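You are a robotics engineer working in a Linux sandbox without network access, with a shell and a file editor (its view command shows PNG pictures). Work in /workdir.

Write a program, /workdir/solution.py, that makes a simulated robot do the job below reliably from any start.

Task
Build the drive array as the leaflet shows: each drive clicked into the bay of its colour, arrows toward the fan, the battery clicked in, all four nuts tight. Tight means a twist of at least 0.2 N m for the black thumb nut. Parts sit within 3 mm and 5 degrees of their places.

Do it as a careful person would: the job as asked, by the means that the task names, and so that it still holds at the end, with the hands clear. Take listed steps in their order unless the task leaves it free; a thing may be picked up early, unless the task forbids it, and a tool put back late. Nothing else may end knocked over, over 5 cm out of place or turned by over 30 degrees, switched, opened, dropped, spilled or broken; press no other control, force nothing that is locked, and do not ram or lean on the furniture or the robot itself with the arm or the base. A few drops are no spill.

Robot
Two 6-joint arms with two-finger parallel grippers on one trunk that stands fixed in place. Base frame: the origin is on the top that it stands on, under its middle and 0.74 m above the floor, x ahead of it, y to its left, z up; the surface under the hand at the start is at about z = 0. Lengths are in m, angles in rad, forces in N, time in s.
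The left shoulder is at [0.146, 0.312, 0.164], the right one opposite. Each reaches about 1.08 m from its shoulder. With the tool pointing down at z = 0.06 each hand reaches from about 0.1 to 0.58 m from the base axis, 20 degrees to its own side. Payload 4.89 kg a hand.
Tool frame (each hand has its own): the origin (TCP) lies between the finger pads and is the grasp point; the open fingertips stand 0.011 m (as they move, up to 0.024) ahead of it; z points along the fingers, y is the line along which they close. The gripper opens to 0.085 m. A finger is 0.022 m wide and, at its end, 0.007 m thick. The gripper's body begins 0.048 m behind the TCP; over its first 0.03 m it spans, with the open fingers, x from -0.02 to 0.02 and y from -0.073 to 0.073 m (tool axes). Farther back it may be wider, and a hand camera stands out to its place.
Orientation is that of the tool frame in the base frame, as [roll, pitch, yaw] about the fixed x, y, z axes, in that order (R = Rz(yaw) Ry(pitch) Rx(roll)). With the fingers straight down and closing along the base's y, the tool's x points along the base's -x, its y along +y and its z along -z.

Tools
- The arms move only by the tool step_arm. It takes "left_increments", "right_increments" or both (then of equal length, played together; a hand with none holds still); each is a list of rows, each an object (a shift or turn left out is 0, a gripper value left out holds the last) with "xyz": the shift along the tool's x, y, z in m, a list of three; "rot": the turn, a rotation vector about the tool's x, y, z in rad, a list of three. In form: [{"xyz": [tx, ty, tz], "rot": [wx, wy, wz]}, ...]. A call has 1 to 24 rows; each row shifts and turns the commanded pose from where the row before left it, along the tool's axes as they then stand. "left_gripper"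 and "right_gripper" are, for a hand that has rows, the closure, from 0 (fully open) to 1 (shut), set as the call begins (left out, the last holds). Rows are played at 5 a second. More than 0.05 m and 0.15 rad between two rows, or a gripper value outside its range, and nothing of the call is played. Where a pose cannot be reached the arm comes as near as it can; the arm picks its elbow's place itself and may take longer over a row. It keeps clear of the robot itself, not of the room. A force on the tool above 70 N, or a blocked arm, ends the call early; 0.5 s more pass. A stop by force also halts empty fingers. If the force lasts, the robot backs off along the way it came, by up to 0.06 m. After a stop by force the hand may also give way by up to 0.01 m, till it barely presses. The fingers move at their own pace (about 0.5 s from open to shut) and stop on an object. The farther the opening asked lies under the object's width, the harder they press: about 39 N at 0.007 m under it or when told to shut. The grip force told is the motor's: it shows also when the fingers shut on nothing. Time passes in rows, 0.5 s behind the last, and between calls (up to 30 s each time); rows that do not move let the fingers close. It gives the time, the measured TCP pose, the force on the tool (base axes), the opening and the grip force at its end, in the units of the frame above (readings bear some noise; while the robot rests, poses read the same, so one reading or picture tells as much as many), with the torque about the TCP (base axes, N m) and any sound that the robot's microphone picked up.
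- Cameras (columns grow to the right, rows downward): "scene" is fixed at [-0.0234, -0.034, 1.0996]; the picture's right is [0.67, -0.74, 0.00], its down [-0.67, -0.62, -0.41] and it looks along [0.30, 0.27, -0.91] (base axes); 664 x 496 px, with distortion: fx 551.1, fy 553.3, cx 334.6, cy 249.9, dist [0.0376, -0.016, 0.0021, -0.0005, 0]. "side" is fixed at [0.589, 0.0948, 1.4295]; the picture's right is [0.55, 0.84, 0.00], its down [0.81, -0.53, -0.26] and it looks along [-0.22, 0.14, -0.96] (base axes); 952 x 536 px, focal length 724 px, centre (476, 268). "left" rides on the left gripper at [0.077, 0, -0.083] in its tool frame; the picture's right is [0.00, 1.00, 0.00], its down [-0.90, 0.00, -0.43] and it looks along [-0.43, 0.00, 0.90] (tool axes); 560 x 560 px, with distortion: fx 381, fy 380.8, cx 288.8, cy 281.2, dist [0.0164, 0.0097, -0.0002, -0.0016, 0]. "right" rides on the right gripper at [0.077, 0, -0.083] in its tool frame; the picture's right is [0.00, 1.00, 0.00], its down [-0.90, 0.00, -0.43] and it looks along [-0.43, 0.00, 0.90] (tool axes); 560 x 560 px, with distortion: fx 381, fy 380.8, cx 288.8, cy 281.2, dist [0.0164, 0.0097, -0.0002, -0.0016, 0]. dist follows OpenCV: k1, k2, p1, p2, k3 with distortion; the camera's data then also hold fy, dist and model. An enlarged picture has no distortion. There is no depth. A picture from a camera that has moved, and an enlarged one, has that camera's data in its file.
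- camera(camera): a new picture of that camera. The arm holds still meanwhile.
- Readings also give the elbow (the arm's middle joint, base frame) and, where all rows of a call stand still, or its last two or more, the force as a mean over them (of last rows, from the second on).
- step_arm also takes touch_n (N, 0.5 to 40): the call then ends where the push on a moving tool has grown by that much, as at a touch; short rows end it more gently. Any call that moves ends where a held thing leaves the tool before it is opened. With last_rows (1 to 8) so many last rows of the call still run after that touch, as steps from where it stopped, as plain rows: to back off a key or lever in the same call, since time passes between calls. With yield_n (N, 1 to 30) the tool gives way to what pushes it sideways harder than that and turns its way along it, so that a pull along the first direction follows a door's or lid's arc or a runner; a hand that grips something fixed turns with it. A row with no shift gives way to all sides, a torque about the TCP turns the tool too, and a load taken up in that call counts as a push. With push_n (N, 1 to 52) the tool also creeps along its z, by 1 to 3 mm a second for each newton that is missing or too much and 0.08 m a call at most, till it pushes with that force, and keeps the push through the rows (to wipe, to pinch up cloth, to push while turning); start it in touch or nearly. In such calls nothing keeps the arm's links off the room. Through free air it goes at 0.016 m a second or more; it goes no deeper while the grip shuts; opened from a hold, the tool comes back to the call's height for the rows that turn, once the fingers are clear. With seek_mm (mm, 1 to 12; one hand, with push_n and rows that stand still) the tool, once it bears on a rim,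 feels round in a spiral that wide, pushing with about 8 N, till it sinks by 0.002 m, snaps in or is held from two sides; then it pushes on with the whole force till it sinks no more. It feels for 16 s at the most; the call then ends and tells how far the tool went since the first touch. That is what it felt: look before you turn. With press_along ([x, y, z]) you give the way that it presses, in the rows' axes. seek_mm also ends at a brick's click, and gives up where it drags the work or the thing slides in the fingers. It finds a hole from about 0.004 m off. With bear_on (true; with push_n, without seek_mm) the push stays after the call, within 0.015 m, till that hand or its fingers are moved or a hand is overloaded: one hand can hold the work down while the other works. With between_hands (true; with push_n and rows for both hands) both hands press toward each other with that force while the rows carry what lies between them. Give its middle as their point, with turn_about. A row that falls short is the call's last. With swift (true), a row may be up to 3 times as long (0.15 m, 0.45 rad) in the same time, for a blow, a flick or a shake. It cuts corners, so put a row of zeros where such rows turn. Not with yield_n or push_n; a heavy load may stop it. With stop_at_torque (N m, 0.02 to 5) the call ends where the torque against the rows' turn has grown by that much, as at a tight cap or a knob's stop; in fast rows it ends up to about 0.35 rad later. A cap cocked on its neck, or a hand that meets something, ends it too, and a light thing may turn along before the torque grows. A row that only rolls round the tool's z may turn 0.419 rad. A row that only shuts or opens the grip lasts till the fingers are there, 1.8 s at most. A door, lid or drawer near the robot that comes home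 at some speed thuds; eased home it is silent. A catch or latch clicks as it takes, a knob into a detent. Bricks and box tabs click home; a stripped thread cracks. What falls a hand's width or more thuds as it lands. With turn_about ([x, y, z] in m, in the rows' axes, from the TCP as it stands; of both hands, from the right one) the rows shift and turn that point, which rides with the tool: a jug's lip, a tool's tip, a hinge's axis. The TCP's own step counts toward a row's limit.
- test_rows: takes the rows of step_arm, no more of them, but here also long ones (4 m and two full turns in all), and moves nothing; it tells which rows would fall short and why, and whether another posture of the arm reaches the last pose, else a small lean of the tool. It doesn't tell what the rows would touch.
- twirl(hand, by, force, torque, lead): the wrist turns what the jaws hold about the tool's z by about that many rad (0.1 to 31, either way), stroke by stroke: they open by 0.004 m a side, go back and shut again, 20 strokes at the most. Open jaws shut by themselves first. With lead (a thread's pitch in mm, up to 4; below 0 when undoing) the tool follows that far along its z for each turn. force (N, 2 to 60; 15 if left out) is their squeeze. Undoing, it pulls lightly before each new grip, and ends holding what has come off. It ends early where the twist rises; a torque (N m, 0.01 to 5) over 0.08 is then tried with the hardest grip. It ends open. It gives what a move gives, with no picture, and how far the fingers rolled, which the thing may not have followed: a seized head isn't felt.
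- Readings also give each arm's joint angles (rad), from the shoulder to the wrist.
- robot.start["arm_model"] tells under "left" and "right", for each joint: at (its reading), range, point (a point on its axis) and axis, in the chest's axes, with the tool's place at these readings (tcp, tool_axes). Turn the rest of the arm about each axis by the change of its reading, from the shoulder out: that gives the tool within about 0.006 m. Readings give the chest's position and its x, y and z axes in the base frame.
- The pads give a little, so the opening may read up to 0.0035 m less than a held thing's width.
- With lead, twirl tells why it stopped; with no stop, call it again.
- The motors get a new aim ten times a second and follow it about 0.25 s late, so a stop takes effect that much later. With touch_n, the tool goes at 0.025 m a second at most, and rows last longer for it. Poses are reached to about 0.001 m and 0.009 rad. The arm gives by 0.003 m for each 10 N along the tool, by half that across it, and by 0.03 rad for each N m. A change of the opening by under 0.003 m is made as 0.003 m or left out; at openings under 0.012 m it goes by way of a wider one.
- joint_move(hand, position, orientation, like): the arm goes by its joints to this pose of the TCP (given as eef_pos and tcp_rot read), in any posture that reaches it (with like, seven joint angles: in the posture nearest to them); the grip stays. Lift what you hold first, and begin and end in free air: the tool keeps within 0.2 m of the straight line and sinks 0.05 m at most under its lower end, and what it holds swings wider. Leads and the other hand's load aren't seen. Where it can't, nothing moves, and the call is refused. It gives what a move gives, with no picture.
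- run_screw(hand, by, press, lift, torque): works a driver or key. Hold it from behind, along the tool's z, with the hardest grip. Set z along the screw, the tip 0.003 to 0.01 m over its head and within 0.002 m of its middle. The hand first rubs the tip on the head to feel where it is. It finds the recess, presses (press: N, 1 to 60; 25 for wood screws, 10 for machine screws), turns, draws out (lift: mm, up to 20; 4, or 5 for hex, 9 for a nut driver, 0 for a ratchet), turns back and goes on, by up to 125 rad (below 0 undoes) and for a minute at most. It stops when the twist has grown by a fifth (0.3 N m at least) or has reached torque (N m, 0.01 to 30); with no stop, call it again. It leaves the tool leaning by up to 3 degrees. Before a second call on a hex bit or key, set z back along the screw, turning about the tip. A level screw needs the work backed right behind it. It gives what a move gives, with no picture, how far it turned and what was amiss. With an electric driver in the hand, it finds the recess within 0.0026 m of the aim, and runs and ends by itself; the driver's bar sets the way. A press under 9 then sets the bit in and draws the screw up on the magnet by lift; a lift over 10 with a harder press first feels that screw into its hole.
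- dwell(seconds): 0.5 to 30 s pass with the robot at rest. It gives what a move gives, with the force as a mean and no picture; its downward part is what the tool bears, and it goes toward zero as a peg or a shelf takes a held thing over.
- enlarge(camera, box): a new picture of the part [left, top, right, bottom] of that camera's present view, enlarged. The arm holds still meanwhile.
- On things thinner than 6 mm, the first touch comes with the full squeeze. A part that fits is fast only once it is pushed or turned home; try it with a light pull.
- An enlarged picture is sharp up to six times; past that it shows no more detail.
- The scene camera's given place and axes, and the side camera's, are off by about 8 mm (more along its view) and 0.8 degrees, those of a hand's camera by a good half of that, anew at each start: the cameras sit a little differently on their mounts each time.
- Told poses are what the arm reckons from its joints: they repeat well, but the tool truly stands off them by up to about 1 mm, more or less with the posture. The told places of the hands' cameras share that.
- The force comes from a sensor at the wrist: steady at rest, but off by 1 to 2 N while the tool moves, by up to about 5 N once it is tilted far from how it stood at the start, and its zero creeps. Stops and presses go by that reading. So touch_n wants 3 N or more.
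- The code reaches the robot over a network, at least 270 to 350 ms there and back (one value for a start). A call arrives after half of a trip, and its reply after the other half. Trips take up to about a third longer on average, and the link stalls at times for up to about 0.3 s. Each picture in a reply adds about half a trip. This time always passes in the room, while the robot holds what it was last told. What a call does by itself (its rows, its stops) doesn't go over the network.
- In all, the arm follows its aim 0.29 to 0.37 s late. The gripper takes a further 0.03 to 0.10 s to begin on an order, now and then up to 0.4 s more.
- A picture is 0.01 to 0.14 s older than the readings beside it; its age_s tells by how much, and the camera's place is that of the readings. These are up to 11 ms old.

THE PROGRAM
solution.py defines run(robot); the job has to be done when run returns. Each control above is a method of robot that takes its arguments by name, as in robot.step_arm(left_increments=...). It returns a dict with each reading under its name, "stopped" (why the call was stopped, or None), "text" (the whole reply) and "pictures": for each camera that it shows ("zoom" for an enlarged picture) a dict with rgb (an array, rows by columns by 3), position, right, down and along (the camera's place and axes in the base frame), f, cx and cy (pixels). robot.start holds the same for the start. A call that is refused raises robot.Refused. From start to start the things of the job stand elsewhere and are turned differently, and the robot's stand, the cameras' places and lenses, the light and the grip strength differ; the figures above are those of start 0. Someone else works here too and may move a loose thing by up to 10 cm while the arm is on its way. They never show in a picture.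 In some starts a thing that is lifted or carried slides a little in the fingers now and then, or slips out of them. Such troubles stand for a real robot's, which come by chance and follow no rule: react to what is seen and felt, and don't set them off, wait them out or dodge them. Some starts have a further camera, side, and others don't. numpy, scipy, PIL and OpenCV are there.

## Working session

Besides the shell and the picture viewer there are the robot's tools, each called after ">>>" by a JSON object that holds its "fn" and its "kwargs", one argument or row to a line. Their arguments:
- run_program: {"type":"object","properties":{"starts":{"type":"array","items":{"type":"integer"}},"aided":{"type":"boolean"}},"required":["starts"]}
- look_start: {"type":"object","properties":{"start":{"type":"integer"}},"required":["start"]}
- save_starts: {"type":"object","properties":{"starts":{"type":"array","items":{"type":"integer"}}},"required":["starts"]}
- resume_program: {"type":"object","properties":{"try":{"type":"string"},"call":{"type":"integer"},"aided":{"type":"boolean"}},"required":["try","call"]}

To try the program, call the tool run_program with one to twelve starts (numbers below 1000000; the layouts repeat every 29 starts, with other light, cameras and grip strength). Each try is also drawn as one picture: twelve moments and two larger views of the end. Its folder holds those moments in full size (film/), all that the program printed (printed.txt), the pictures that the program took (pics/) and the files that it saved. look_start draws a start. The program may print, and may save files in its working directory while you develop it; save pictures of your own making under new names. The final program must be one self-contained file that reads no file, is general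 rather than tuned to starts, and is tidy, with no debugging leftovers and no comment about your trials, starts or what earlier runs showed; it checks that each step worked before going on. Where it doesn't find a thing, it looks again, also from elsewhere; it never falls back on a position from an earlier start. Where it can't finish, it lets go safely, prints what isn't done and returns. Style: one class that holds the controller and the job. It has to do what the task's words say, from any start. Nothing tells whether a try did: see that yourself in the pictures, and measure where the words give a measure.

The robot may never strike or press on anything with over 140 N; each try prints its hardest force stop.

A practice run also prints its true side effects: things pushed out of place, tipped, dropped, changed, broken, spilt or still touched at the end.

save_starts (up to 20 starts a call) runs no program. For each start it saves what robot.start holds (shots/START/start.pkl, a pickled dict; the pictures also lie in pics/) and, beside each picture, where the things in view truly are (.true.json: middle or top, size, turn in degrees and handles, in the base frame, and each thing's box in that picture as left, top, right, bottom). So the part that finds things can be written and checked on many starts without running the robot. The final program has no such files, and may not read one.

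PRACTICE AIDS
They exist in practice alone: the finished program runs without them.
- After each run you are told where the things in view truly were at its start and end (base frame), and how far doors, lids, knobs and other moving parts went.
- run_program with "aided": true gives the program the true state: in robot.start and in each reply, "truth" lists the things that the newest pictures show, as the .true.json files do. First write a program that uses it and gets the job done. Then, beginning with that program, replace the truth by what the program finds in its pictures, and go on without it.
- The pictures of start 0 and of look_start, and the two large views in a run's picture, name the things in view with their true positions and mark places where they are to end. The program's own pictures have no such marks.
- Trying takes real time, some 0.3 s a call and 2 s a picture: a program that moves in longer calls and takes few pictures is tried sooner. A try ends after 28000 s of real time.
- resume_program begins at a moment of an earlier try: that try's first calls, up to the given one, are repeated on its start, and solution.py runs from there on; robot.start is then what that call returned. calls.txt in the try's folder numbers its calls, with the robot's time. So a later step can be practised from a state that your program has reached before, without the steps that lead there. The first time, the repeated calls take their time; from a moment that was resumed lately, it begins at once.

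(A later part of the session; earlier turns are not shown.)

```bash
cd /workdir; cat src/a_head.py src/c_motion.py
```

```text
"""Builds the drive array: battery and drives, fan and filter, sleeves, top plate, thumb nuts."""
import contextlib
import itertools
from types import SimpleNamespace as Record

import cv2
import numpy as np
from scipy import ndimage
from scipy.optimize import least_squares
from scipy.spatial.transform import Rotation

HANDS = ('right', 'left')
UP = np.array([0.0, 0.0, 1.0])
OPEN = 0.085
LIFT = 0.035  # clears rack, holder and pegs

# The kit, in metres. The chassis frame lies in the middle of its top, with y toward the battery bay.
BOARD_TOP, DECK, BAY_DEPTH, POST_TOP = 0.009, 0.045, 0.026, 0.101
CHASSIS = (0.125, 0.270, 0.036)
POSTS = [(x, y) for y in (0.122, -0.122) for x in (-0.05, 0.05)]
BAYS = {'battery': 0.110, 'red': 0.074, 'yellow': 0.041, 'green': 0.008, 'blue': -0.025,
        'fan': -0.064, 'filter': -0.099}
DRIVES = ('red', 'yellow', 'green', 'blue')
LABEL, LABEL_X = (0.0153, 0.0223), 0.0515
SIZES = {'battery': (0.050, 0.020, 0.072), 'fan': (0.080, 0.025, 0.098), 'filter': (0.080, 0.012, 0.106),
         'sleeve': (0.016, 0.016, 0.086), 'nut': (0.027, 0.027, 0.016), 'plate': (0.125, 0.270, 0.003),
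         **{colour: (0.076, 0.013, 0.104) for colour in DRIVES}}
ROUND, CLICKING = ('sleeve', 'nut'), ('battery', *DRIVES)
HANDLE, HANDLE_TOP = (0.016, 0.108, 0.009), 0.040
# The leaflet's order. The red drive would bar the fingers' way to the battery bay, so it waits for the battery.
STEPS = (('battery', 'yellow', 'blue', 'green'), ('red',), ('fan', 'filter'), ('sleeve',) * 4, ('plate',), ('nut',) * 4)
NUT_TORQUE, PITCH_MM = 0.3, 1.0
# Hue and its spread in degrees, and the least saturation.
HUES = {'red': (0, 12, 0.45), 'yellow': (52, 10, 0.5), 'green': (128, 28, 0.35), 'blue': (226, 20, 0.35), 'battery': (25, 7, 0.68)}
FAINT = 0.012  # the contrast per pixel of an edge that is barely seen
CELL = 0.0015  # the grain of maps of the table


# ---------------------------------------------------------------- poses

def pose(position=(0, 0, 0), rotvec=(0, 0, 0)):
    T = np.eye(4)
    T[:3, :3] = Rotation.from_rotvec(rotvec).as_matrix()
    T[:3, 3] = position
    return T


def spin(angle):
    return pose(rotvec=(0, 0, angle))


def lean(angle):
    return pose(rotvec=(0, angle, 0))


def shifted(T, shift):
    return pose(shift) @ T


def raised(T, height):
    return shifted(T, UP * height)


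def inverse(T):
    return np.linalg.inv(T)


def apply(T, points):
    return np.asarray(points, float) @ np.swapaxes(T[..., :3, :3], -1, -2) + (T[:3, 3] if T.ndim == 2 else T[:, None, :3, 3])


def step_between(A, B):
    """Shift and rotation vector that take pose A to pose B, in A's axes."""
    D = inverse(A) @ B
    return D[..., :3, 3], Rotation.from_matrix(D[..., :3, :3]).as_rotvec()


def unit(v):
    return v / np.maximum(np.linalg.norm(v, axis=-1, keepdims=True), 1e-12)


def dot(a, b):
    return np.einsum('...i,...i->...', a, b)


def heading(T):
    return np.arctan2(T[1, 0], T[0, 0])


def slant(T):
    """Angle between a pose's z axis and the vertical, whichever way up."""
    return np.arccos(min(1.0, abs(T[2, 2])))


def levelled(T, height):
    return pose((*T[:2, 3], height)) @ spin(heading(T))


DOWN = lean(np.pi)
QUARTER_TURNS = np.pi / 2 * np.array([(0, 1, 0), (1, 0, 0), (0, -1, 0), (-1, 0, 0)])


# ---------------------------------------------------------------- the arms' geometry

def read_arm(model, chest):
    """Link lengths and limits of one arm, from the model that the robot tells."""
    point, axis, limit = (np.array(model[key]) for key in ('point', 'axis', 'range'))
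    wrist = abs((point[6] - point[5]) @ axis[5])
    return Record(base=point[0] + chest, offset=(point[5] - point[0]) @ axis[1],
                  upper=np.linalg.norm(np.cross(point[3] - point[1], axis[1])),
                  fore=np.linalg.norm(point[4] - point[3]), wrist=wrist,
                  tool=np.sqrt(np.sum((model['tcp'] - point[5]) ** 2) - wrist ** 2),
                  low=np.array([-2.0, limit[1, 0], 0.25, -1.3, 0.5, limit[6, 0]]) + 0.05,
                  high=np.array([2.0, limit[1, 1], limit[3, 1], 1.3, np.pi - 0.5, limit[6, 1]]) - 0.05)


def arm_plane(angle):
    zero = np.zeros_like(angle)
    return np.stack([np.cos(angle), np.sin(angle), zero], -1), np.stack([-np.sin(angle), np.cos(angle), zero], -1)


def posture_for(arm, T):
    """Elbow-up angles (heading, shoulder, elbow, wrist pitch, wrist side, roll) for tool poses; NaN out of reach."""
    x, z = T[..., :3, 0], T[..., :3, 2]
    w = T[..., :3, 3] - arm.tool * z - arm.base
    with np.errstate(invalid='ignore'):
        turn = np.arctan2(w[..., 1], w[..., 0]) - np.arcsin(arm.offset / np.hypot(w[..., 0], w[..., 1]))
        out, across = arm_plane(turn)
        link = unit(np.cross(z, across))
        pitch = np.arctan2(-link[..., 2], dot(link, out))
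        a, b = dot(w, out) - arm.wrist * np.cos(pitch), w[..., 2] + arm.wrist * np.sin(pitch)
        elbow = np.arccos((a * a + b * b - arm.upper ** 2 - arm.fore ** 2) / (2 * arm.upper * arm.fore))
        shoulder = np.arctan2(a, b) - np.arctan2(arm.fore * np.sin(elbow), arm.upper + arm.fore * np.cos(elbow))
        roll = np.arctan2(-dot(x, np.cross(z, link)), -dot(x, link))
        return np.stack([turn, shoulder, elbow, pitch, np.arccos(dot(z, across)), roll], -1)


def skeleton(arm, q):
    """Tool poses and link capsules (end, end, radius) for rows of postures."""
    turn, shoulder, elbow, pitch, side, roll = np.atleast_2d(q).T[..., None]
    out, across = arm_plane(turn[:, 0])
    inward = np.sign(arm.offset) * across
    base = arm.base + 0 * out
    bend = base + arm.upper * (np.sin(shoulder) * out + np.cos(shoulder) * UP)
    end = bend + arm.fore * (np.sin(shoulder + elbow) * out + np.cos(shoulder + elbow) * UP)
    link = np.cos(pitch) * out - np.sin(pitch) * UP
    z = np.cos(side) * across - np.sin(side) * (np.sin(pitch) * out + np.cos(pitch) * UP)
    x = -np.cos(roll) * link - np.sin(roll) * np.cross(z, link)
    first = end + arm.offset * across
    second = first + arm.wrist * link
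    T = np.tile(np.eye(4), (len(out), 1, 1))
    T[:, :3] = np.stack([x, np.cross(z, x), z, second + arm.tool * z], -1)
    capsules = [(base - 0.1 * UP, base + 0.02 * UP, 0.075), (base + 0.125 * inward, bend + 0.125 * inward, 0.088),
                (bend, end, 0.058), (end - 0.013 * inward, first, 0.05), (first, second, 0.05), (second - 0.01 * z, second + 0.1 * z, 0.048)]
    return T, capsules


def finger_lead(gap):
    """How far the fingertips stand ahead of the TCP at this opening."""
    return np.sqrt(0.0575 ** 2 - (gap / 2 - 0.0056) ** 2) - 0.033


def hand_balls(gap):
    """Balls (x, y, z, radius) in the tool frame that cover the fingers, the gripper's body and the camera."""
    tip, half = finger_lead(gap), gap / 2
    balls = [(0.082, 0, -0.097, 0.032), (0.05, 0, -0.11, 0.025), (0, 0, -0.12, 0.042), (0, 0, -0.085, 0.04)]
    for s in (-1, 1):
        balls += [(x, s * (half + 0.0037), tip - h, 0.0038) for x in (-0.0075, 0, 0.0075) for h in (0.0035, 0.0105)]
        balls += [(x, s * (half + y), tip - 0.0005, 0.0005) for x in (-0.0105, 0.0105) for y in (0.0005, 0.0065)]
        balls += [(x, s * (half + 0.0065), tip - h, 0.0068) for x in (-0.0055, 0.0055) for h in (0.022, 0.032)]
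        balls += [(x, s * (half + 0.016), tip - 0.05, 0.012) for x in (-0.008, 0.008)]
        balls += [(0, s * (0.036 + half * 0.4), -0.058, 0.022), (0, s * 0.015, -0.068, 0.022)]
    return np.array(balls)


def box_gaps(points, boxes):
    """Signed distance from each point to the nearest of the boxes (pose, size)."""
    frames = inverse(np.array([T for T, _ in boxes]))
    local = points @ frames[:, :3, :3].reshape(-1, 3).T
    d = np.abs(local.reshape(*points.shape[:-1], -1, 3) + frames[:, :3, 3]) - np.array([size for _, size in boxes]) / 2
    return (np.linalg.norm(np.maximum(d, 0), axis=-1) + np.minimum(d.max(-1), 0)).min(-1)


def capsule_gaps(points, capsules):
    """Distance from each point (rows, n, 3) to the nearest of the capsules."""
    gaps = []
    for a, b, radius in capsules:
        a, span = a[:, None], (b - a)[:, None]
        along = np.clip(dot(points - a, span) / dot(span, span), 0, 1)
        gaps.append(np.linalg.norm(points - a - along[..., None] * span, axis=-1) - radius)
    return np.min(gaps, 0)


def capsule_balls(capsules):
    """Centres (rows, n, 3) and radii of balls strung along capsules."""
    centres, radii = [], []
    for a, b, radius in capsules:
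        count = int(np.nanmax(np.linalg.norm(b - a, axis=-1), initial=0) / 0.04) + 2
        centres += [a + (b - a) * t for t in np.linspace(0, 1, count)]
        radii += [radius] * count
    return np.stack(centres, 1), np.array(radii)


def snapped(T):
    """The nearest pose that the arm can be aimed at: whole millimetres and half degrees."""
    angles = np.round(Rotation.from_matrix(T[:3, :3]).as_euler('xyz', degrees=True) * 2) / 2
    return pose(np.round(T[:3, 3], 3), Rotation.from_euler('xyz', angles, degrees=True).as_rotvec())


def line(A, B, stride=0.045, turn=0.135):
    """Poses in equal steps from A to B, A left out."""
    shift, rotvec = step_between(A, B)
    count = int(max(np.linalg.norm(shift) / stride, np.linalg.norm(rotvec) / turn) - 1e-6) + 1
    return [A @ pose(shift * k / count, rotvec * k / count) for k in range(1, count + 1)]


def sweep(arm, start, end):
    """Tool poses, each a row apart, as the joints turn evenly from one posture to another."""
    share = np.linspace(0, 1, 61)
    T = skeleton(arm, start + share[:, None] * (end - start))[0]
    shift, rotvec = step_between(T[:-1], T[1:])
    rows = np.r_[0, np.cumsum(np.maximum(np.linalg.norm(shift, axis=1) / 0.045, np.linalg.norm(rotvec, axis=1) / 0.135))]
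    share = np.interp(np.linspace(0, rows[-1], int(rows[-1]) + 2)[1:], rows, share)
    return list(skeleton(arm, start + share[:, None] * (end - start))[0])


def rows_along(start, poses):
    shifts, turns = step_between(np.array([start, *poses[:-1]]), np.array(poses))
    return [{'xyz': shift.round(7).tolist(), 'rot': turn.round(7).tolist()} for shift, turn in zip(shifts, turns)]


def part_boxes(kind, T):
    """The boxes (pose, size) that a part fills."""
    if kind != 'plate':
        return [(T, SIZES[kind])]
    return [(T, SIZES[kind]), (T @ pose((0, 0, HANDLE_TOP / 2 - 0.0015)), (*HANDLE[:2], HANDLE_TOP))]


def boxes_of(parts):
    return [box for part in parts for box in part_boxes(part.kind, part.pose)]


def box_points(T, size):
    """Points over a box, no more than 2 cm apart."""
    spans = [np.linspace(-s / 2, s / 2, int(s / 0.02) + 2) for s in size]
    return apply(T, list(itertools.product(*spans)))


def slab(x, y, top):
    """A box that stands on the table and spans these ranges."""
    return pose((np.mean(x), np.mean(y), 0)), (np.ptp(x), np.ptp(y), 2 * top)


def square(centre, half):
    return np.array([centre[:2] - half, centre[:2] + half])


def apart(A, B):
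    """Distance and angle between two poses."""
    return [np.linalg.norm(step) for step in step_between(A, B)]


def backed(T, distance):
    """Tool poses drawn back as nearly upward as they can go without the fingers shifting along their closing line."""
    moved, closing = np.array(T), T[..., :3, 1]
    moved[..., :3, 3] += distance * unit(UP - closing * closing[..., 2:])
    return moved


def make_grips(kind, tilts, depths, edgewise=False):
    """Ways to hold a part. A tilt is the fingers' angle to its axis; a depth is how far their tips pass a point 12 mm inside it."""
    frame, size = np.eye(4), np.array(SIZES[kind])
    if kind == 'plate':
        frame, size = pose((0, 0, HANDLE_TOP - 0.0135)), np.array([*HANDLE[:2], 0.024])
    if kind == 'plate' or edgewise:
        frame, size = frame @ spin(np.pi / 2), size[[1, 0, 2]]
    width, grips = size[1], []
    for yaw, tilt, (rank, depth), spare in itertools.product((0, np.pi), np.radians(tilts), enumerate(depths), (0.012, 0.007)):
        turn = spin(yaw) @ lean(np.pi + tilt)
        anchor = -np.sign(turn[:3, 2]) * (np.abs(turn[:3, 2]) > 0.64) * np.maximum(size / 2 - 0.012, 0)
        grips.append(Record(pose=frame @ pose(anchor) @ turn @ pose((0, 0, depth - finger_lead(width))), width=width,
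                            gap=min(width + spare, OPEN), cost=0.25 * rank + 0.15 * (spare < 0.01)))
    return grips


def nut_grips(tilts, asides, depths):
    """Ways to hold a nut by its rim: the fingers' angle to its axis, and how far their tips stand aside of its middle and pass it."""
    width, rim, grips = 0.026, np.linspace(-0.004, 0.008, 13)[:, None] * UP, []
    for yaw, tilt, aside, depth, spare in itertools.product((0, np.pi), np.radians(tilts), asides, depths, (0.012, 0.007)):
        T = pose(rim.mean(0)) @ spin(yaw) @ lean(np.pi + tilt) @ pose((aside, 0, depth - finger_lead(width)))
        across, _, along = apply(inverse(T), rim).T
        hold = np.mean((np.abs(across) < 0.009) & (along < finger_lead(width) - 0.002))
        if hold > 0.25:
            grips.append(Record(pose=T, width=width, gap=width + spare, cost=1.3 - hold - 50 * depth + 20 * abs(aside) + 0.15 * (spare < 0.01)))
    return grips


def seating_grips(kind):
    """The grips in which a part can be put into its place."""
    if kind == 'nut':
        return nut_grips([0], [0], (0.007, 0.0045, 0.002, 0))
    tilts = [0] if kind == 'plate' else [0, -8, 8, -15, 15, -22, 22, -30, 30, -38, 38]
    return make_grips(kind, tilts, (0.008,) if kind == 'plate' else (0.011, 0.005))


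def turning_grips(kind, T, tilts=range(-165, 180, 15)):
    """The grips in which a part that lies at T can be lifted to be set down another way up."""
    if kind == 'plate':
        return seating_grips(kind)
    if kind == 'nut':
        return nut_grips(tilts, (0, -0.003, 0.003, -0.006, 0.006), (0.007, 0.005, 0.0035, 0.002, 0.0005))
    flat = kind in BAYS and abs(T[2, 1]) > 0.7
    return make_grips(kind, tilts, (0, -0.004, -0.007) if flat else (0.005, 0.001, -0.003), flat)


def lying(kind):
    """The turns that lay a part on one of its sides."""
    return {'plate': [], 'sleeve': [lean(np.pi / 2)], 'nut': [lean(np.pi / 2)]}.get(kind, [pose(rotvec=turn) for turn in QUARTER_TURNS])


def alike(kind, T):
    """Poses that a part's symmetry makes the same as T, as far as they offer other grips."""
    if kind not in ROUND:
        return [T]
    level = T @ spin(np.arctan2(T[2, 1], T[2, 0]))
    if kind == 'nut':
        return [(T if slant(T) < 0.1 else level) @ spin(k * np.pi / 6) for k in range(6)]
    return [T @ spin(k * np.pi / 8) for k in range(8)] if slant(T) < 0.3 else [level, level @ lean(np.pi)]


def is_entered(kind, offset, depth):
    """Whether a part that stands off its place by this offset has gone into its bay or onto its posts."""
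    return (np.hypot(*offset[:2, 3]) < 0.004 and -0.004 < offset[2, 3] < depth - 0.002 and offset[2, 2] > 0.99 and
            (kind in ROUND or offset[0, 0] > 0.99))


def is_home(kind, offset):
    """Whether a part that stands off its place by this offset sits there. A sleeve's height shows only roughly from above."""
< truncated lines 339-393 >
...ses) or [self.aim[hand]]
        poses += [poses[-1]] * rest
        if gap is not None:
            options[hand + '_gripper'] = float(np.clip(1 - gap / OPEN, 0, 1))
        for first in range(0, len(poses), 24):
            start, chunk = self.aim[hand], poses[first:first + 24]
            reply = self.robot.step_arm(**{hand + '_increments': rows_along(start, chunk)}, **options)
            self.aim[hand] = chunk[-1]
            self.note(reply)
            if 'as much as was asked' in self.now['text']:
                way = unit(chunk[-1][:3, 3] - start[:3, 3])
                self.aim[hand] = shifted(chunk[-1], way * dot(way, self.tool()[:3, 3] - chunk[-1][:3, 3]))
                return False
            if self.now['stopped'] or 'out of reach' in self.now['text']:
                self.play([{}, {}])
                return False
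        return True

    def play(self, rows, **options):
        """Plays rows whose end the robot decides, and goes on from there."""
        self.note(self.robot.step_arm(**{self.hand + '_increments': rows}, **options))
        self.aim[self.hand] = self.tool()

    def glide(self, goal, stride=0.045, **options):
        return self.follow(line(self.aim[self.hand], goal, stride), **options)

    def rise(self, height, **options):
        return self.glide(raised(self.aim[self.hand], height), **options)

    def settle(self, goal, point=(0, 0, 0)):
        """Brings a point of the tool to where it would be at the goal, as exactly as the arm can be aimed."""
        for _ in range(3):
            lag = inverse(self.aim[self.hand]) @ self.tool()
            wanted, aims = goal @ inverse(lag), []
            for roll, pitch in itertools.product(np.radians([0, -0.5, 0.5]), repeat=2):
                turned = snapped(wanted @ pose(rotvec=(roll, pitch, 0)))
                aims.append(snapped(shifted(turned, apply(goal, point) - apply(turned @ lag, point))))
            errors = [np.hypot(np.linalg.norm((apply(T, point) - apply(goal, point)) * (1, 1, 0.3)), 0.02 * apart(T, goal)[1])
                      for T in [aim @ lag for aim in aims] + [self.tool()]]
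            if errors[-1] < min(errors[:-1]) + 0.00015:
                return
            if not self.glide(aims[np.argmin(errors[:-1])], stride=0.02):
                raise RuntimeError('the hand cannot get to its place')

    def fixtures(self):
        """The boxes of the drive rack, the fan holder and the chassis' body."""
        stands = slab((-0.037, 0.062), (0.159, 0.321), 0.022), slab((0.097, 0.2), (-0.275, -0.17), 0.023)
        return [(self.bench @ T, size) for T, size in stands] + [(self.chassis @ pose((0, 0, -CHASSIS[2] / 2)), CHASSIS)]

    def floors(self):
        """The boxes of the table, the kit's board and the board next to it."""
        boards = slab((-0.072, 0.217), (-0.34, 0.34), BOARD_TOP), slab((-0.072, 0.217), (-1.1, -0.367), BOARD_TOP)
        return [(pose((0.3, 0, -0.1)), (2, 3, 0.2))] + [(self.bench @ T, size) for T, size in boards]

    def standing(self, without=None):
        """The boxes of all that stands on the floors: camera pole, other work, wall, leaflet, pegs, posts and parts."""
        boxes = [slab((-0.12, 0.05), (-0.045, 0.045), 0.075), slab((-0.26, -0.08), (-0.04, 0.04), 1.2)]
        if self.bench is None:
            return boxes
        room = [slab((-0.072, 0.217), (-1.1, -0.56), 0.06), slab((0.25, 0.46), (-0.95, -0.05), 0.03), slab((0.44, 0.64), (-1.5, 1.5), 1.5),
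                (pose((0.36, 0.19, 0.11), (0, 0.54, 0)), (0.08, 0.45, 0.31))]
        room += [(pose((x, y, 0)), (0.006, 0.006, 0.06)) for x in (-0.0325, 0.0325) for y in (-0.19, -0.245)]
        boxes += [(self.bench @ T, size) for T, size in room] + self.fixtures()
        boxes += [(self.chassis @ pose((x, y, POST_TOP / 2)), (0.006, 0.006, POST_TOP)) for x, y in POSTS]
        return boxes + boxes_of([part for part in self.parts if part is not without and part.support > 0.55])

    def obstacles(self, without=None):
        return self.standing(without) + (self.floors() if self.bench is not None else [])

    def parked(self, hand):
        """The posture in which an arm is folded back out of the other's way."""
        return np.array([-0.9 if hand == 'left' else 0.9, -0.3, 0.65, 0, np.pi / 2, 0])

    def clearance(self, hand, poses, gap, boxes, load=None):
        """For each tool pose, by how much the arm clears the boxes and the robot, beyond the margins it needs."""
        arm, other = self.arms[hand], HANDS[hand == HANDS[0]]
        q = posture_for(arm, np.array(poses))
        spare = np.full(len(q), -1.0)
        with np.errstate(invalid='ignore'):
            inside = np.all((q > arm.low) & (q < arm.high), axis=1)
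        if not inside.any():
            return spare
        T, capsules = skeleton(arm, q[inside])
        balls = hand_balls(gap)
        gripper, radii = apply(T, balls[:, :3]), balls[:, 3]
        links, link_radii = capsule_balls(capsules[1:])
        wrist, wrist_radii = capsule_balls(capsules[3:])
        resting = posture_for(self.arms[other], self.aim[other]) if hand == self.hand else self.parked(other)
        idle, neighbour = skeleton(self.arms[other], resting)
        neighbour.append((apply(idle, [(0.02, 0, -0.12)])[0], apply(idle, [(0, 0, -0.03)])[0], 0.1))
        body = neighbour + capsules[:2]
        gaps = [box_gaps(gripper, boxes) - radii - np.where(radii > 0.01, 0.005, 0.001), box_gaps(links, boxes) - link_radii - 0.005,
                capsule_gaps(gripper, body) - radii - 0.012, capsule_gaps(wrist, body) - wrist_radii - 0.012,
                capsule_gaps(links, neighbour) - link_radii - 0.012, gripper[..., 2] - radii - self.unseen]
        if load is not None:
            load = apply(T, load)
            gaps += [box_gaps(load, boxes) - 0.009, capsule_gaps(load, body) - 0.005]
        spare[inside] = np.concatenate(gaps, axis=1).min(1)
        return spare

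    def route(self, hand, start, goal, gap, boxes, load=None):
        """Poses that lead up from the start, over and down to the goal; None if there is no clear way."""
        arm, heights = self.arms[hand], np.array([0, 0.02, 0.04, 0.07, 0.1, 0.13, 0.16, 0.2, 0.25, 0.3])
        ends = []
        for T in (start, goal):
            column = [raised(T, height) for height in heights]
            bare = self.clearance(hand, column, gap, boxes)
            reached = np.minimum.accumulate(bare) >= (min(0, bare[0]) - 0.003 if T is start else -0.002)
            loaded = self.clearance(hand, column, gap, boxes, load)
            if T is start:
                hemmed = np.clip(loaded[reached].max(), -0.02, 0)
            ends.append([(heights[k], column[k]) for k in np.flatnonzero(reached & (loaded >= (hemmed if T is start else 0)))])
        pairs = sorted(itertools.product(*ends), key=lambda pair: pair[0][0] + pair[1][0])
        for margin, ((_, A), (_, B)) in itertools.product((0.012, 0), pairs):
            qa, qb = posture_for(arm, np.array([A, B]))
            over = sweep(arm, qa, qb)
            close = skeleton(arm, np.linspace(qa, qb, 3 * len(over) + 2))[0]
            gone, left = (np.minimum(1, np.linalg.norm(close[:, :3, 3] - T[:3, 3], axis=1) / 0.08) for T in (A, B))
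            if np.all(self.clearance(hand, close, gap, boxes, load) >= margin * np.minimum(gone, left) + hemmed * (1 - gone) - 1e-4):
                up = [] if np.allclose(A, start) else line(start, A) + [A]
                down = [] if np.allclose(B, goal) else [B] + line(B, goal)
                return up + over + down
        return None

    def reachable(self, poses):
        """Asks the robot whether it would follow these poses from where it is."""
        picked = [poses[k] for k in np.unique(np.linspace(len(poses) - 1, 0, 24).round().astype(int))]
        reply = self.robot.test_rows(**{self.hand + '_increments': rows_along(self.aim[self.hand], picked)})
        return 'fall short' not in reply['text']

    def travel(self, goal, gap=None):
        """Takes the hand, with what it holds, to a pose by a clear way. False if there is none."""
        load = load_points(self.held.kind, self.held.in_hand) if self.held else None
        poses = self.route(self.hand, self.aim[self.hand], snapped(goal), gap or self.opening(), self.obstacles(self.held), load)
        if poses is None or not self.reachable(poses):
            return False
        self.trail.append(self.aim[self.hand])
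        return self.follow(poses, gap)

    def withdraw(self):
        """Raises the hand from where it starts and draws it back from the wall."""
        x, _, z = self.aim[self.hand][:3, 3]
        self.rise(0.42 - z, rest=0)
        self.glide(shifted(self.aim[self.hand], (min(0, 0.48 - x), 0, 0.06)), rest=0)

    def use(self, hand):
        """Makes this the working hand, with the other arm folded back, if need be by the way that it came."""
        if hand != self.hand:
            folded = skeleton(self.arms[self.hand], self.parked(self.hand))[0][0]
            if not (self.travel(folded) or any(self.travel(T) and self.travel(folded) for T in self.trail[:-6:-1])):
                raise RuntimeError(f'the {self.hand} arm finds no way to fold back')
            self.hand, self.trail = hand, []

    def change_hands(self):
        self.use(HANDS[self.hand == HANDS[0]])

    # ------------------------------------------------------------ choosing how to take a part, and where to

    def seats(self, kind):
        """The free poses, in the chassis frame, that count as a part's place, and how deep it goes in there."""
        height, sleeve = SIZES[kind][2], SIZES['sleeve'][2]
        if kind in BAYS:
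            return [pose((0, BAYS[kind], height / 2 - BAY_DEPTH)) @ spin(yaw) for yaw in (0, np.pi)[:1 if kind in DRIVES else 2]], BAY_DEPTH
        if kind == 'plate':
            return [pose((0, 0, sleeve + height / 2)) @ spin(yaw) for yaw in (0, np.pi)], POST_TOP - sleeve
        floor = 0 if kind == 'sleeve' else sleeve + SIZES['plate'][2]
        taken = [tuple(part.seat[:2, 3]) for part in self.parts if part.kind == kind and part.seat is not None]
        return [pose((*post, floor + height / 2)) @ spin(yaw) for post in POSTS if post not in taken
                for yaw in np.arange(8) * np.pi / 4], POST_TOP - floor

    def resting_places(self, part, stances):
        """Poses in which a part may be set down on a free, flat spot."""
        spots = [(x, y, 0) for x in (-0.13, -0.17) for y in np.arange(-0.28, 0.1, 0.04)]
        spots = apply(self.bench, spots + [(0.15, y, BOARD_TOP) for y in np.arange(-0.12, 0.29, 0.04)])
        doubts = boxes_of(other for other in self.parts + self.decoys if other is not part and other.kind == 'nut')
        room = box_gaps(spots + 0.01 * UP, self.standing(part) + doubts + [(pose(arm.base), (0.4, 0.4, 1)) for arm in self.arms.values()])
        best = distinct([(min(free, 0.07) - 0.02 * np.linalg.norm(spot - part.pose[:3, 3]), pose(spot))
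                         for free, spot in zip(room, spots) if free > max(SIZES[part.kind][:2]) / 2 + 0.012], 0.07)
        return [raised(spot, np.abs(stance[2, :3] @ SIZES[part.kind]) / 2 + 0.002) @ spin(yaw) @ stance
                for _, spot in best[:4] for stance in stances for yaw in np.arange(8) * np.pi / 4]

    def can_turn(self, part, T):
        """Whether a hand could take a part that lay at T in a grip that is good for a quarter turn toward upright."""
        grips = turning_grips(part.kind, T, (-45, 45) if T[2, 2] > -0.5 else (-150, 150))
        takes = T @ np.array([grip.pose for grip in grips])
        return any(self.clearance(hand, [*takes, *backed(takes, 0.05)], grips[0].gap, self.obstacles(part)).reshape(2, -1).min(0).max() > 0
                   for hand in HANDS)

    def ways(self, part, grips, goals, depth):
        """Yields ways to take the part to one of the goals, clear by the robot's model, the simplest first."""
        boxes, sources, ways = self.obstacles(part), np.array(alike(part.kind, part.pose)), []
        for hand, grip in itertools.product(HANDS, grips if goals else []):
            takes, puts = sources @ grip.pose, np.array(goals) @ grip.pose
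            if takes[:, 2, 2].min() > -0.4 or puts[:, 2, 2].min() > -0.4:
                continue
            spare = self.clearance(hand, [*takes, *backed(takes, 0.02), *backed(takes, self.hover(part))], grip.gap, boxes).reshape(3, -1).min(0)
            if spare.max() < 0:
                continue
            spare = np.minimum(spare, self.clearance(hand, takes, grip.width, boxes))
            room = self.clearance(hand, [*puts, *raised(puts, depth + 0.02)], min(grip.width + 0.007, OPEN), boxes).reshape(2, -1).min(0)
            costs = []
            for poses, free in ((takes, spare), (puts, room)):
                roll = posture_for(self.arms[hand], poses)[:, 5]
                costs.append((np.where(free < 0, np.inf, 0.5 * np.arccos(-poses[:, 2, 2].clip(-1, 1)) + 0.03 * np.abs(roll) +
                                       20 * np.maximum(0, 0.008 - free)), roll))
            again = [sum(np.less(apart(take, old), (0.0025, 0.1)).all() for old in self.shunned) for take in takes]
            cost = (costs[0][0] + again)[:, None] + costs[1][0] + 0.05 * np.abs(costs[0][1][:, None] - costs[1][1])
            for i, k in zip(*np.unravel_index(np.argsort(cost, axis=None)[:3], cost.shape)):
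                if np.isfinite(cost[i, k]):
                    ways.append(Record(cost=cost[i, k] + grip.cost + 0.3 * (hand != self.hand), hand=hand, grip=grip, source=sources[i], goal=k))
        unlike = {}
        for way in sorted(ways, key=lambda way: way.cost):
            unlike.setdefault((way.hand, way.goal, *np.round(5 * (way.source @ way.grip.pose)[:3, :3].ravel())), way)
        for way in list(unlike.values())[:30]:
            take, put = way.source @ way.grip.pose, goals[way.goal] @ way.grip.pose
            carry = self.route(way.hand, raised(take, LIFT), raised(put, depth + 0.02), way.grip.width, boxes,
                               load_points(part.kind, inverse(way.grip.pose)))
            if carry is not None:
                way.path = [take, *carry, put]
                yield way

    def hover(self, part):
        """How far from its grip the hand stops for a last look at a part."""
        return 0.19 if part.kind == 'plate' else 0.05

    def choose(self, part, grips, goals, depth):
        """The simplest way that the robot itself also finds in reach, with that way's hand made ready; None if there is none."""
        for way in itertools.islice(self.ways(part, grips, goals, depth), 12):
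            self.use(way.hand)
            approach = self.route(way.hand, self.aim[way.hand], backed(way.path[0], self.hover(part)), way.grip.gap, self.obstacles())
            if approach is not None and self.reachable(approach + way.path[:1]) and self.reachable(approach[::3] + way.path):
                return way
        return None
```

```bash
cd /workdir; sed -n 336,345p src/a_head.py; sed -n 1,50p src/c_motion.py; cat src/d_look.py
```

```text
def is_home(kind, offset):
    """Whether a part that stands off its place by this offset sits there. A sleeve's height shows only roughly from above."""
    corners = apply(offset, [(*post, 0) for post in POSTS])[:, 2]
    return (np.hypot(*offset[:2, 3]) < 0.0028 and offset[2, 3] < (0.009 if kind == 'sleeve' else 0.0028) and slant(offset) < 0.07 and
            (kind != 'plate' or np.ptp(corners) < 0.0022))


def load_points(kind, in_hand):
    return np.concatenate([box_points(*box) for box in part_boxes(kind, in_hand)])


class DriveArrayJob:
    """The controller for both arms, and the job that they do. A step that goes wrong raises RuntimeError and is tried anew."""

    def __init__(self, robot):
        self.robot = robot
        self.now = robot.start
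        chest = np.array(self.now['chest position'])
        self.arms = {hand: read_arm(self.now['arm_model'][hand], chest) for hand in HANDS}
        self.aim = {hand: snapped(self.tool(hand)) for hand in HANDS}
        self.lens = {hand: self.now['pictures'][hand] for hand in HANDS}
        self.mount = {hand: inverse(self.tool(hand)) @ told_pose(self.lens[hand]) for hand in HANDS}
        self.correction = {hand: np.eye(4) for hand in HANDS}
        self.hand = HANDS[0]
        self.bench = None  # the frame on the table under the chassis, as it first stood
        self.chassis = None
        self.unseen = 0.2  # below this height there may be things that have not been looked at
        self.parts = []
        self.decoys = []  # sightings that a close look did not bear out
        self.shunned = []  # tool poses at which a grip came to nothing
        self.trail = []  # where the working hand has set out from
        self.held = None
        self.heard = ''

    # ------------------------------------------------------------ moving

    def tool(self, hand=None):
        hand = hand or self.hand
        return pose(self.now[hand + '_eef_pos'], Rotation.from_euler('xyz', self.now[hand + '_tcp_rot']).as_rotvec())

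    def opening(self):
        return self.now[self.hand + '_finger_gap']

    def note(self, reply):
        """Takes in a move's reply, and raises if the held part has left the fingers."""
        self.now = reply
        self.heard += ' '.join(text for text in reply['text'].split('\n') if text.startswith('heard'))
        if self.held:
            self.held.pose = self.tool() @ self.held.in_hand
            if self.opening() < self.held.grip.width - 0.004:
                self.held.support, self.held, self.aim[self.hand] = 0, None, self.tool()
                raise RuntimeError('it slipped out of the fingers')

    def follow(self, poses, gap=None, rest=2, **options):
        """Plays the poses and then some still rows. False if a touch or the arm's limits ended it early."""
        hand = self.hand
        poses = list(poses) or [self.aim[hand]]
        poses += [poses[-1]] * rest
        if gap is not None:

    # ------------------------------------------------------------ looking

    def viewpoint(self, point, distance, yaw, tilt):
        """The tool pose from which the camera sees a point, clear of the fingers; tilt 0 looks straight down."""
        mount = self.mount[self.hand]
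        turned = spin(yaw) @ DOWN @ lean(np.arcsin(-mount[0, 2]) - tilt)
        return shifted(turned, point - apply(turned @ mount, unit(np.array([0, -0.15, 1])) * distance))

    def facing(self, point):
        return np.arctan2(*(point - self.arms[self.hand].base)[1::-1])

    def go_and_see(self, viewpoints):
        """Takes the camera to the first of the viewpoints that it can get to."""
        spare = self.clearance(self.hand, viewpoints, OPEN, self.obstacles())
        return any(self.travel(viewpoints[k], OPEN) for k in np.flatnonzero(spare > 0.004)[:6])

    def photo(self, points=None):
        """A view from the working hand's camera, enlarged round the points if any are given."""
        hand, lens = self.hand, self.lens[self.hand]
        extent = np.array(lens['rgb'].shape[1::-1])
        middle, half = extent / 2, extent.min() / 2
        if points is not None:
            seen = apply(inverse(self.tool() @ self.mount[hand] @ self.correction[hand]), points)
            pixels = np.clip(lens['f'] * seen[:, :2] / np.maximum(seen[:, 2:], 0.01) + (lens['cx'], lens['cy']), 0, extent)
            half = np.clip(np.ptp(pixels, axis=0).max() / 2, half / 5, half)
            middle = np.clip((pixels.min(0) + pixels.max(0)) / 2, half, extent - half)
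        picture = self.robot.enlarge(camera=hand, box=[int(side) for side in (*(middle - half), *(middle + half))])['pictures']['zoom']
        tool, balls = told_pose(picture) @ inverse(self.mount[hand]), hand_balls(self.opening())[3:]
        covers = [np.c_[apply(tool, balls[:, :3]), balls[:, 3]]]
        for side, arm in self.arms.items():
            centres, radii = capsule_balls(skeleton(arm, posture_for(arm, self.aim[side]))[1][:2])
            covers.append(np.c_[centres[0], radii * 0.8])
        view = make_view(picture, self.correction[hand], np.concatenate(covers))
        view.tool = tool
        return view

    def surroundings(self, part, margin):
        return np.concatenate([box_points(T, np.add(size, 2 * margin)) for T, size in part_boxes(part.kind, part.pose)])

    def solids(self, without=None):
        """What may hide a part from the camera."""
        known = boxes_of(part for part in self.parts if part is not without and part.sure)
        return [box_solid(*box) for box in self.fixtures() + known]

    def find_chassis(self):
        """Looks along the table for the chassis' colour labels."""
        for distance, y in itertools.product((0.42, 0.5), (0.2, 0.05, 0.35, -0.1, -0.25)):
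            point = np.array([0.26, y, DECK])
            if self.go_and_see([self.viewpoint(point, distance, self.facing(point), tilt) for tilt in (0.15, 0.35)]):
                if found := find_labels(self.photo()):
                    self.chassis, self.bench = found[0], raised(found[0], -DECK)
                    return
        raise RuntimeError('the chassis is not to be seen')

    def calibrate(self):
        """Finds how the camera truly sits on the hand, from views with the labels in different parts of the picture."""
        labels = apply(self.chassis, [(x, y, 0) for x in (-0.07, 0.07) for y in (-0.045, 0.095)])
        stations = [(-1.5, 0.3, 0.3, 0), (-0.8, 0.15, 0.34, 0.11), (0, 0.55, 0.3, 0), (0, 0.15, 0.34, -0.11),
                    (0.8, 0.3, 0.38, 0.12), (1.5, 0.1, 0.28, 0), (1.2, 0.15, 0.34, -0.11)]
        views = []
        for extra in (0, 0.05):
            for turn, tilt, distance, aside in stations:
                yaw = self.facing(labels.mean(0)) + turn + 6 * extra
                point = labels.mean(0) + apply(spin(yaw), (0, aside, 0))
                if self.go_and_see([self.viewpoint(point, distance + extra + back, yaw, t) for back in (0, 0.06) for t in (tilt, 0.45, 0.1)]):
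                    views.append(self.photo(labels))
            fit = fit_mount(views)
            if fit and fit[2] < 0.0005:
                self.correction[self.hand], self.chassis, self.bench = fit[0], levelled(fit[1], DECK), levelled(fit[1], 0)
                return
        raise RuntimeError(f'the {self.hand} camera gets no good views of the chassis')

    def track_chassis(self, view):
        """Brings the chassis' pose up to date from a view; it is not fixed to the board."""
        solids = [box_solid(*box) for box in boxes_of(self.parts)]
        give = (0.002, 0.002, 0.0007, 0.003, 0.003, 0.01)
        score, T = best_fit([view], SHAPES['chassis'], [self.chassis], give, solids, 0.002)
        if score < 0.55:
            starts = [self.chassis @ pose((x, y, 0)) for x, y in itertools.product((-0.005, 0, 0.005), repeat=2)]
            score, T = best_fit([view], SHAPES['chassis'], starts, give, solids, 0.004)
        if score > 0.5:
            self.move_chassis(T)

    def move_chassis(self, T):
        self.chassis = levelled(T, DECK)
        for part in self.parts:
            if part.seat is not None and part is not self.held:
                part.pose = self.chassis @ part.seat

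    def survey(self):
        """Views of the whole table."""
        views = []
        for x, y in [(0.13, y) for y in (0.27, 0.09, -0.09, -0.27, -0.42)] + [(-0.1, y) for y in (-0.42, -0.27, -0.09, 0.09, 0.27)]:
            point = apply(self.bench, (x, y, 0))
            if self.go_and_see([self.viewpoint(point, 0.45, self.facing(point) + turn, tilt) for tilt in (0.1, 0.3, 0.5, 0.7, -0.15)
                                for turn in (0, 1.57, -1.57, 2.6)]):
                views.append(self.photo())
        return views, np.array([self.bench[:2, 3] - (0.36, 0.55), self.bench[:2, 3] + (0.33, 0.43)])

    def views_round(self, point, distance, frame):
        """Views of a point from three sides, enlarged round the frame's points; the other hand helps out where it has to."""
        views = []
        for _ in HANDS:
            side = np.copysign(1, posture_for(self.arms[self.hand], self.aim[self.hand])[5])
            for turn in side * np.array([-1.6, 0, 1.6, 2.6, -2.6]):
                if len(views) < 3 and self.go_and_see([self.viewpoint(point, distance + back, self.facing(point) + turn + extra, tilt)
                                                       for back in (0, 0.07, 0.14) for tilt in (0.5, 0.25, 0.7) for extra in (0, 0.5, -0.5)]):
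                    views.append(self.photo(frame))
            if len(views) >= 2:
                break
            self.change_hands()
        return views

    def is_new(self, kind, T):
        """Whether a sighting is clear of the chassis, the parts already known and the decoys."""
        known = self.fixtures()[-1:] + boxes_of(self.parts) + [(decoy.pose, (0.02,) * 3) for decoy in self.decoys if decoy.kind == kind]
        return box_gaps(np.array([(*T[:2, 3], max(T[2, 3], BOARD_TOP))]), known)[0] > 0.004

    def sightings(self, views, area, kind, wanted, solids):
        """Loose parts of a kind that the views show, as (support, pose), the likeliest first."""
        if kind == 'nut':
            found = nut_guesses(views, area, (0, BOARD_TOP), 12)
            for plate in (part for part in self.parts if part.kind == 'plate' and part.seat is not None):
                above = nut_guesses(views, area, (plate.pose[2, 3] + 0.0015,), 8)
                found = [(score, T) for score, T in found if np.any(np.abs(apply(inverse(plate.pose), T[:3, 3])[:2]) > (0.07, 0.14))]
                found += [(score, T) for score, T in above if np.all(np.abs(apply(inverse(plate.pose), T[:3, 3])[:2]) < (0.065, 0.135))]
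            found = [(score - 0.25 * (apply(inverse(self.bench), T[:3, 3])[1] < -0.38), T) for score, T in found if score > 0.3]
            return [(score, T) for score, T in distinct(found, 0.015) if self.is_new(kind, T)][:wanted + 3]
        for anyhow in (False, True):
            found = [(score, T) for score, T in find_parts(views, area, kind, solids, anyhow) if score > 0.45 and self.is_new(kind, T)][:wanted]
            if len(found) == wanted and all(score > 0.57 for score, _ in found):
                break
        return found

    def scan(self, views, area, kinds):
        """Enters the loose parts of these kinds that the views show, in place of those that were thought to be in the area."""
        for kind in kinds:
            self.parts = [part for part in self.parts if part.kind != kind or part.seat is not None or
                          not np.all((part.pose[:2, 3] > area[0]) & (part.pose[:2, 3] < area[1]))]
            wanted = sum(STEPS, ()).count(kind) - sum(part.kind == kind and part.sure for part in self.parts)
            for score, T in self.sightings(views, area, kind, max(wanted, 1), self.solids()) if views else []:
                self.parts.append(Record(kind=kind, pose=T, seat=None, support=score, sure=kind != 'nut' and score > 0.57 and slant(T) < 0.06))

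    def inspect(self, part):
        """Looks closely at a part that may lie any way up. False if it is not there."""
        centre, nut = part.pose[:3, 3], part.kind == 'nut'
        views = self.views_round(centre, 0.2 if nut else 0.3, self.surroundings(part, 0.02))
        if not views:
            return False
        solids = self.solids(part)
        if nut:
            score, T = fit_nut(views, part.pose, solids)
        else:
            give = (0.005, 0.005, 0.005, 0.1, 0.1, 0.1)
            found = [best_fit(views, SHAPES[part.kind], [part.pose], give, solids, 0.004)]
            if found[0][0] < 0.75:
                found += find_parts(views, square(centre, 0.09), part.kind, solids, True)
            score, T = max(found, key=lambda fit: fit[0])
        part.support, part.sure = score, score > (0.68 if nut else 0.6)
        if part.sure:
            part.pose = right_way(views, part.kind, T, solids)
        return part.sure

    def forget(self, part):
        self.parts = [other for other in self.parts if other is not part]

    def look_again(self, part):
        """Looks for a part round the place where it was last known to be."""
        centre = part.pose[:3, 3] * (1, 1, 0)
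        self.forget(part)
        self.scan(self.views_round(centre, 0.4, None), square(centre, 0.16), [part.kind])

    def find(self, kind):
        """A loose part of this kind whose pose is known; searches ever more widely for one."""
        for search in range(4):
            if search > 1:
                self.change_hands()
                self.decoys = self.decoys if search == 2 else []
            if search:
                self.scan(*self.survey(), [kind])
            for part in sorted((part for part in self.parts if part.kind == kind and part.seat is None), key=lambda part: part.support < 0.62):
                if part.sure or self.inspect(part):
                    return part
                self.forget(part)
                self.decoys.append(part)
        return None
```

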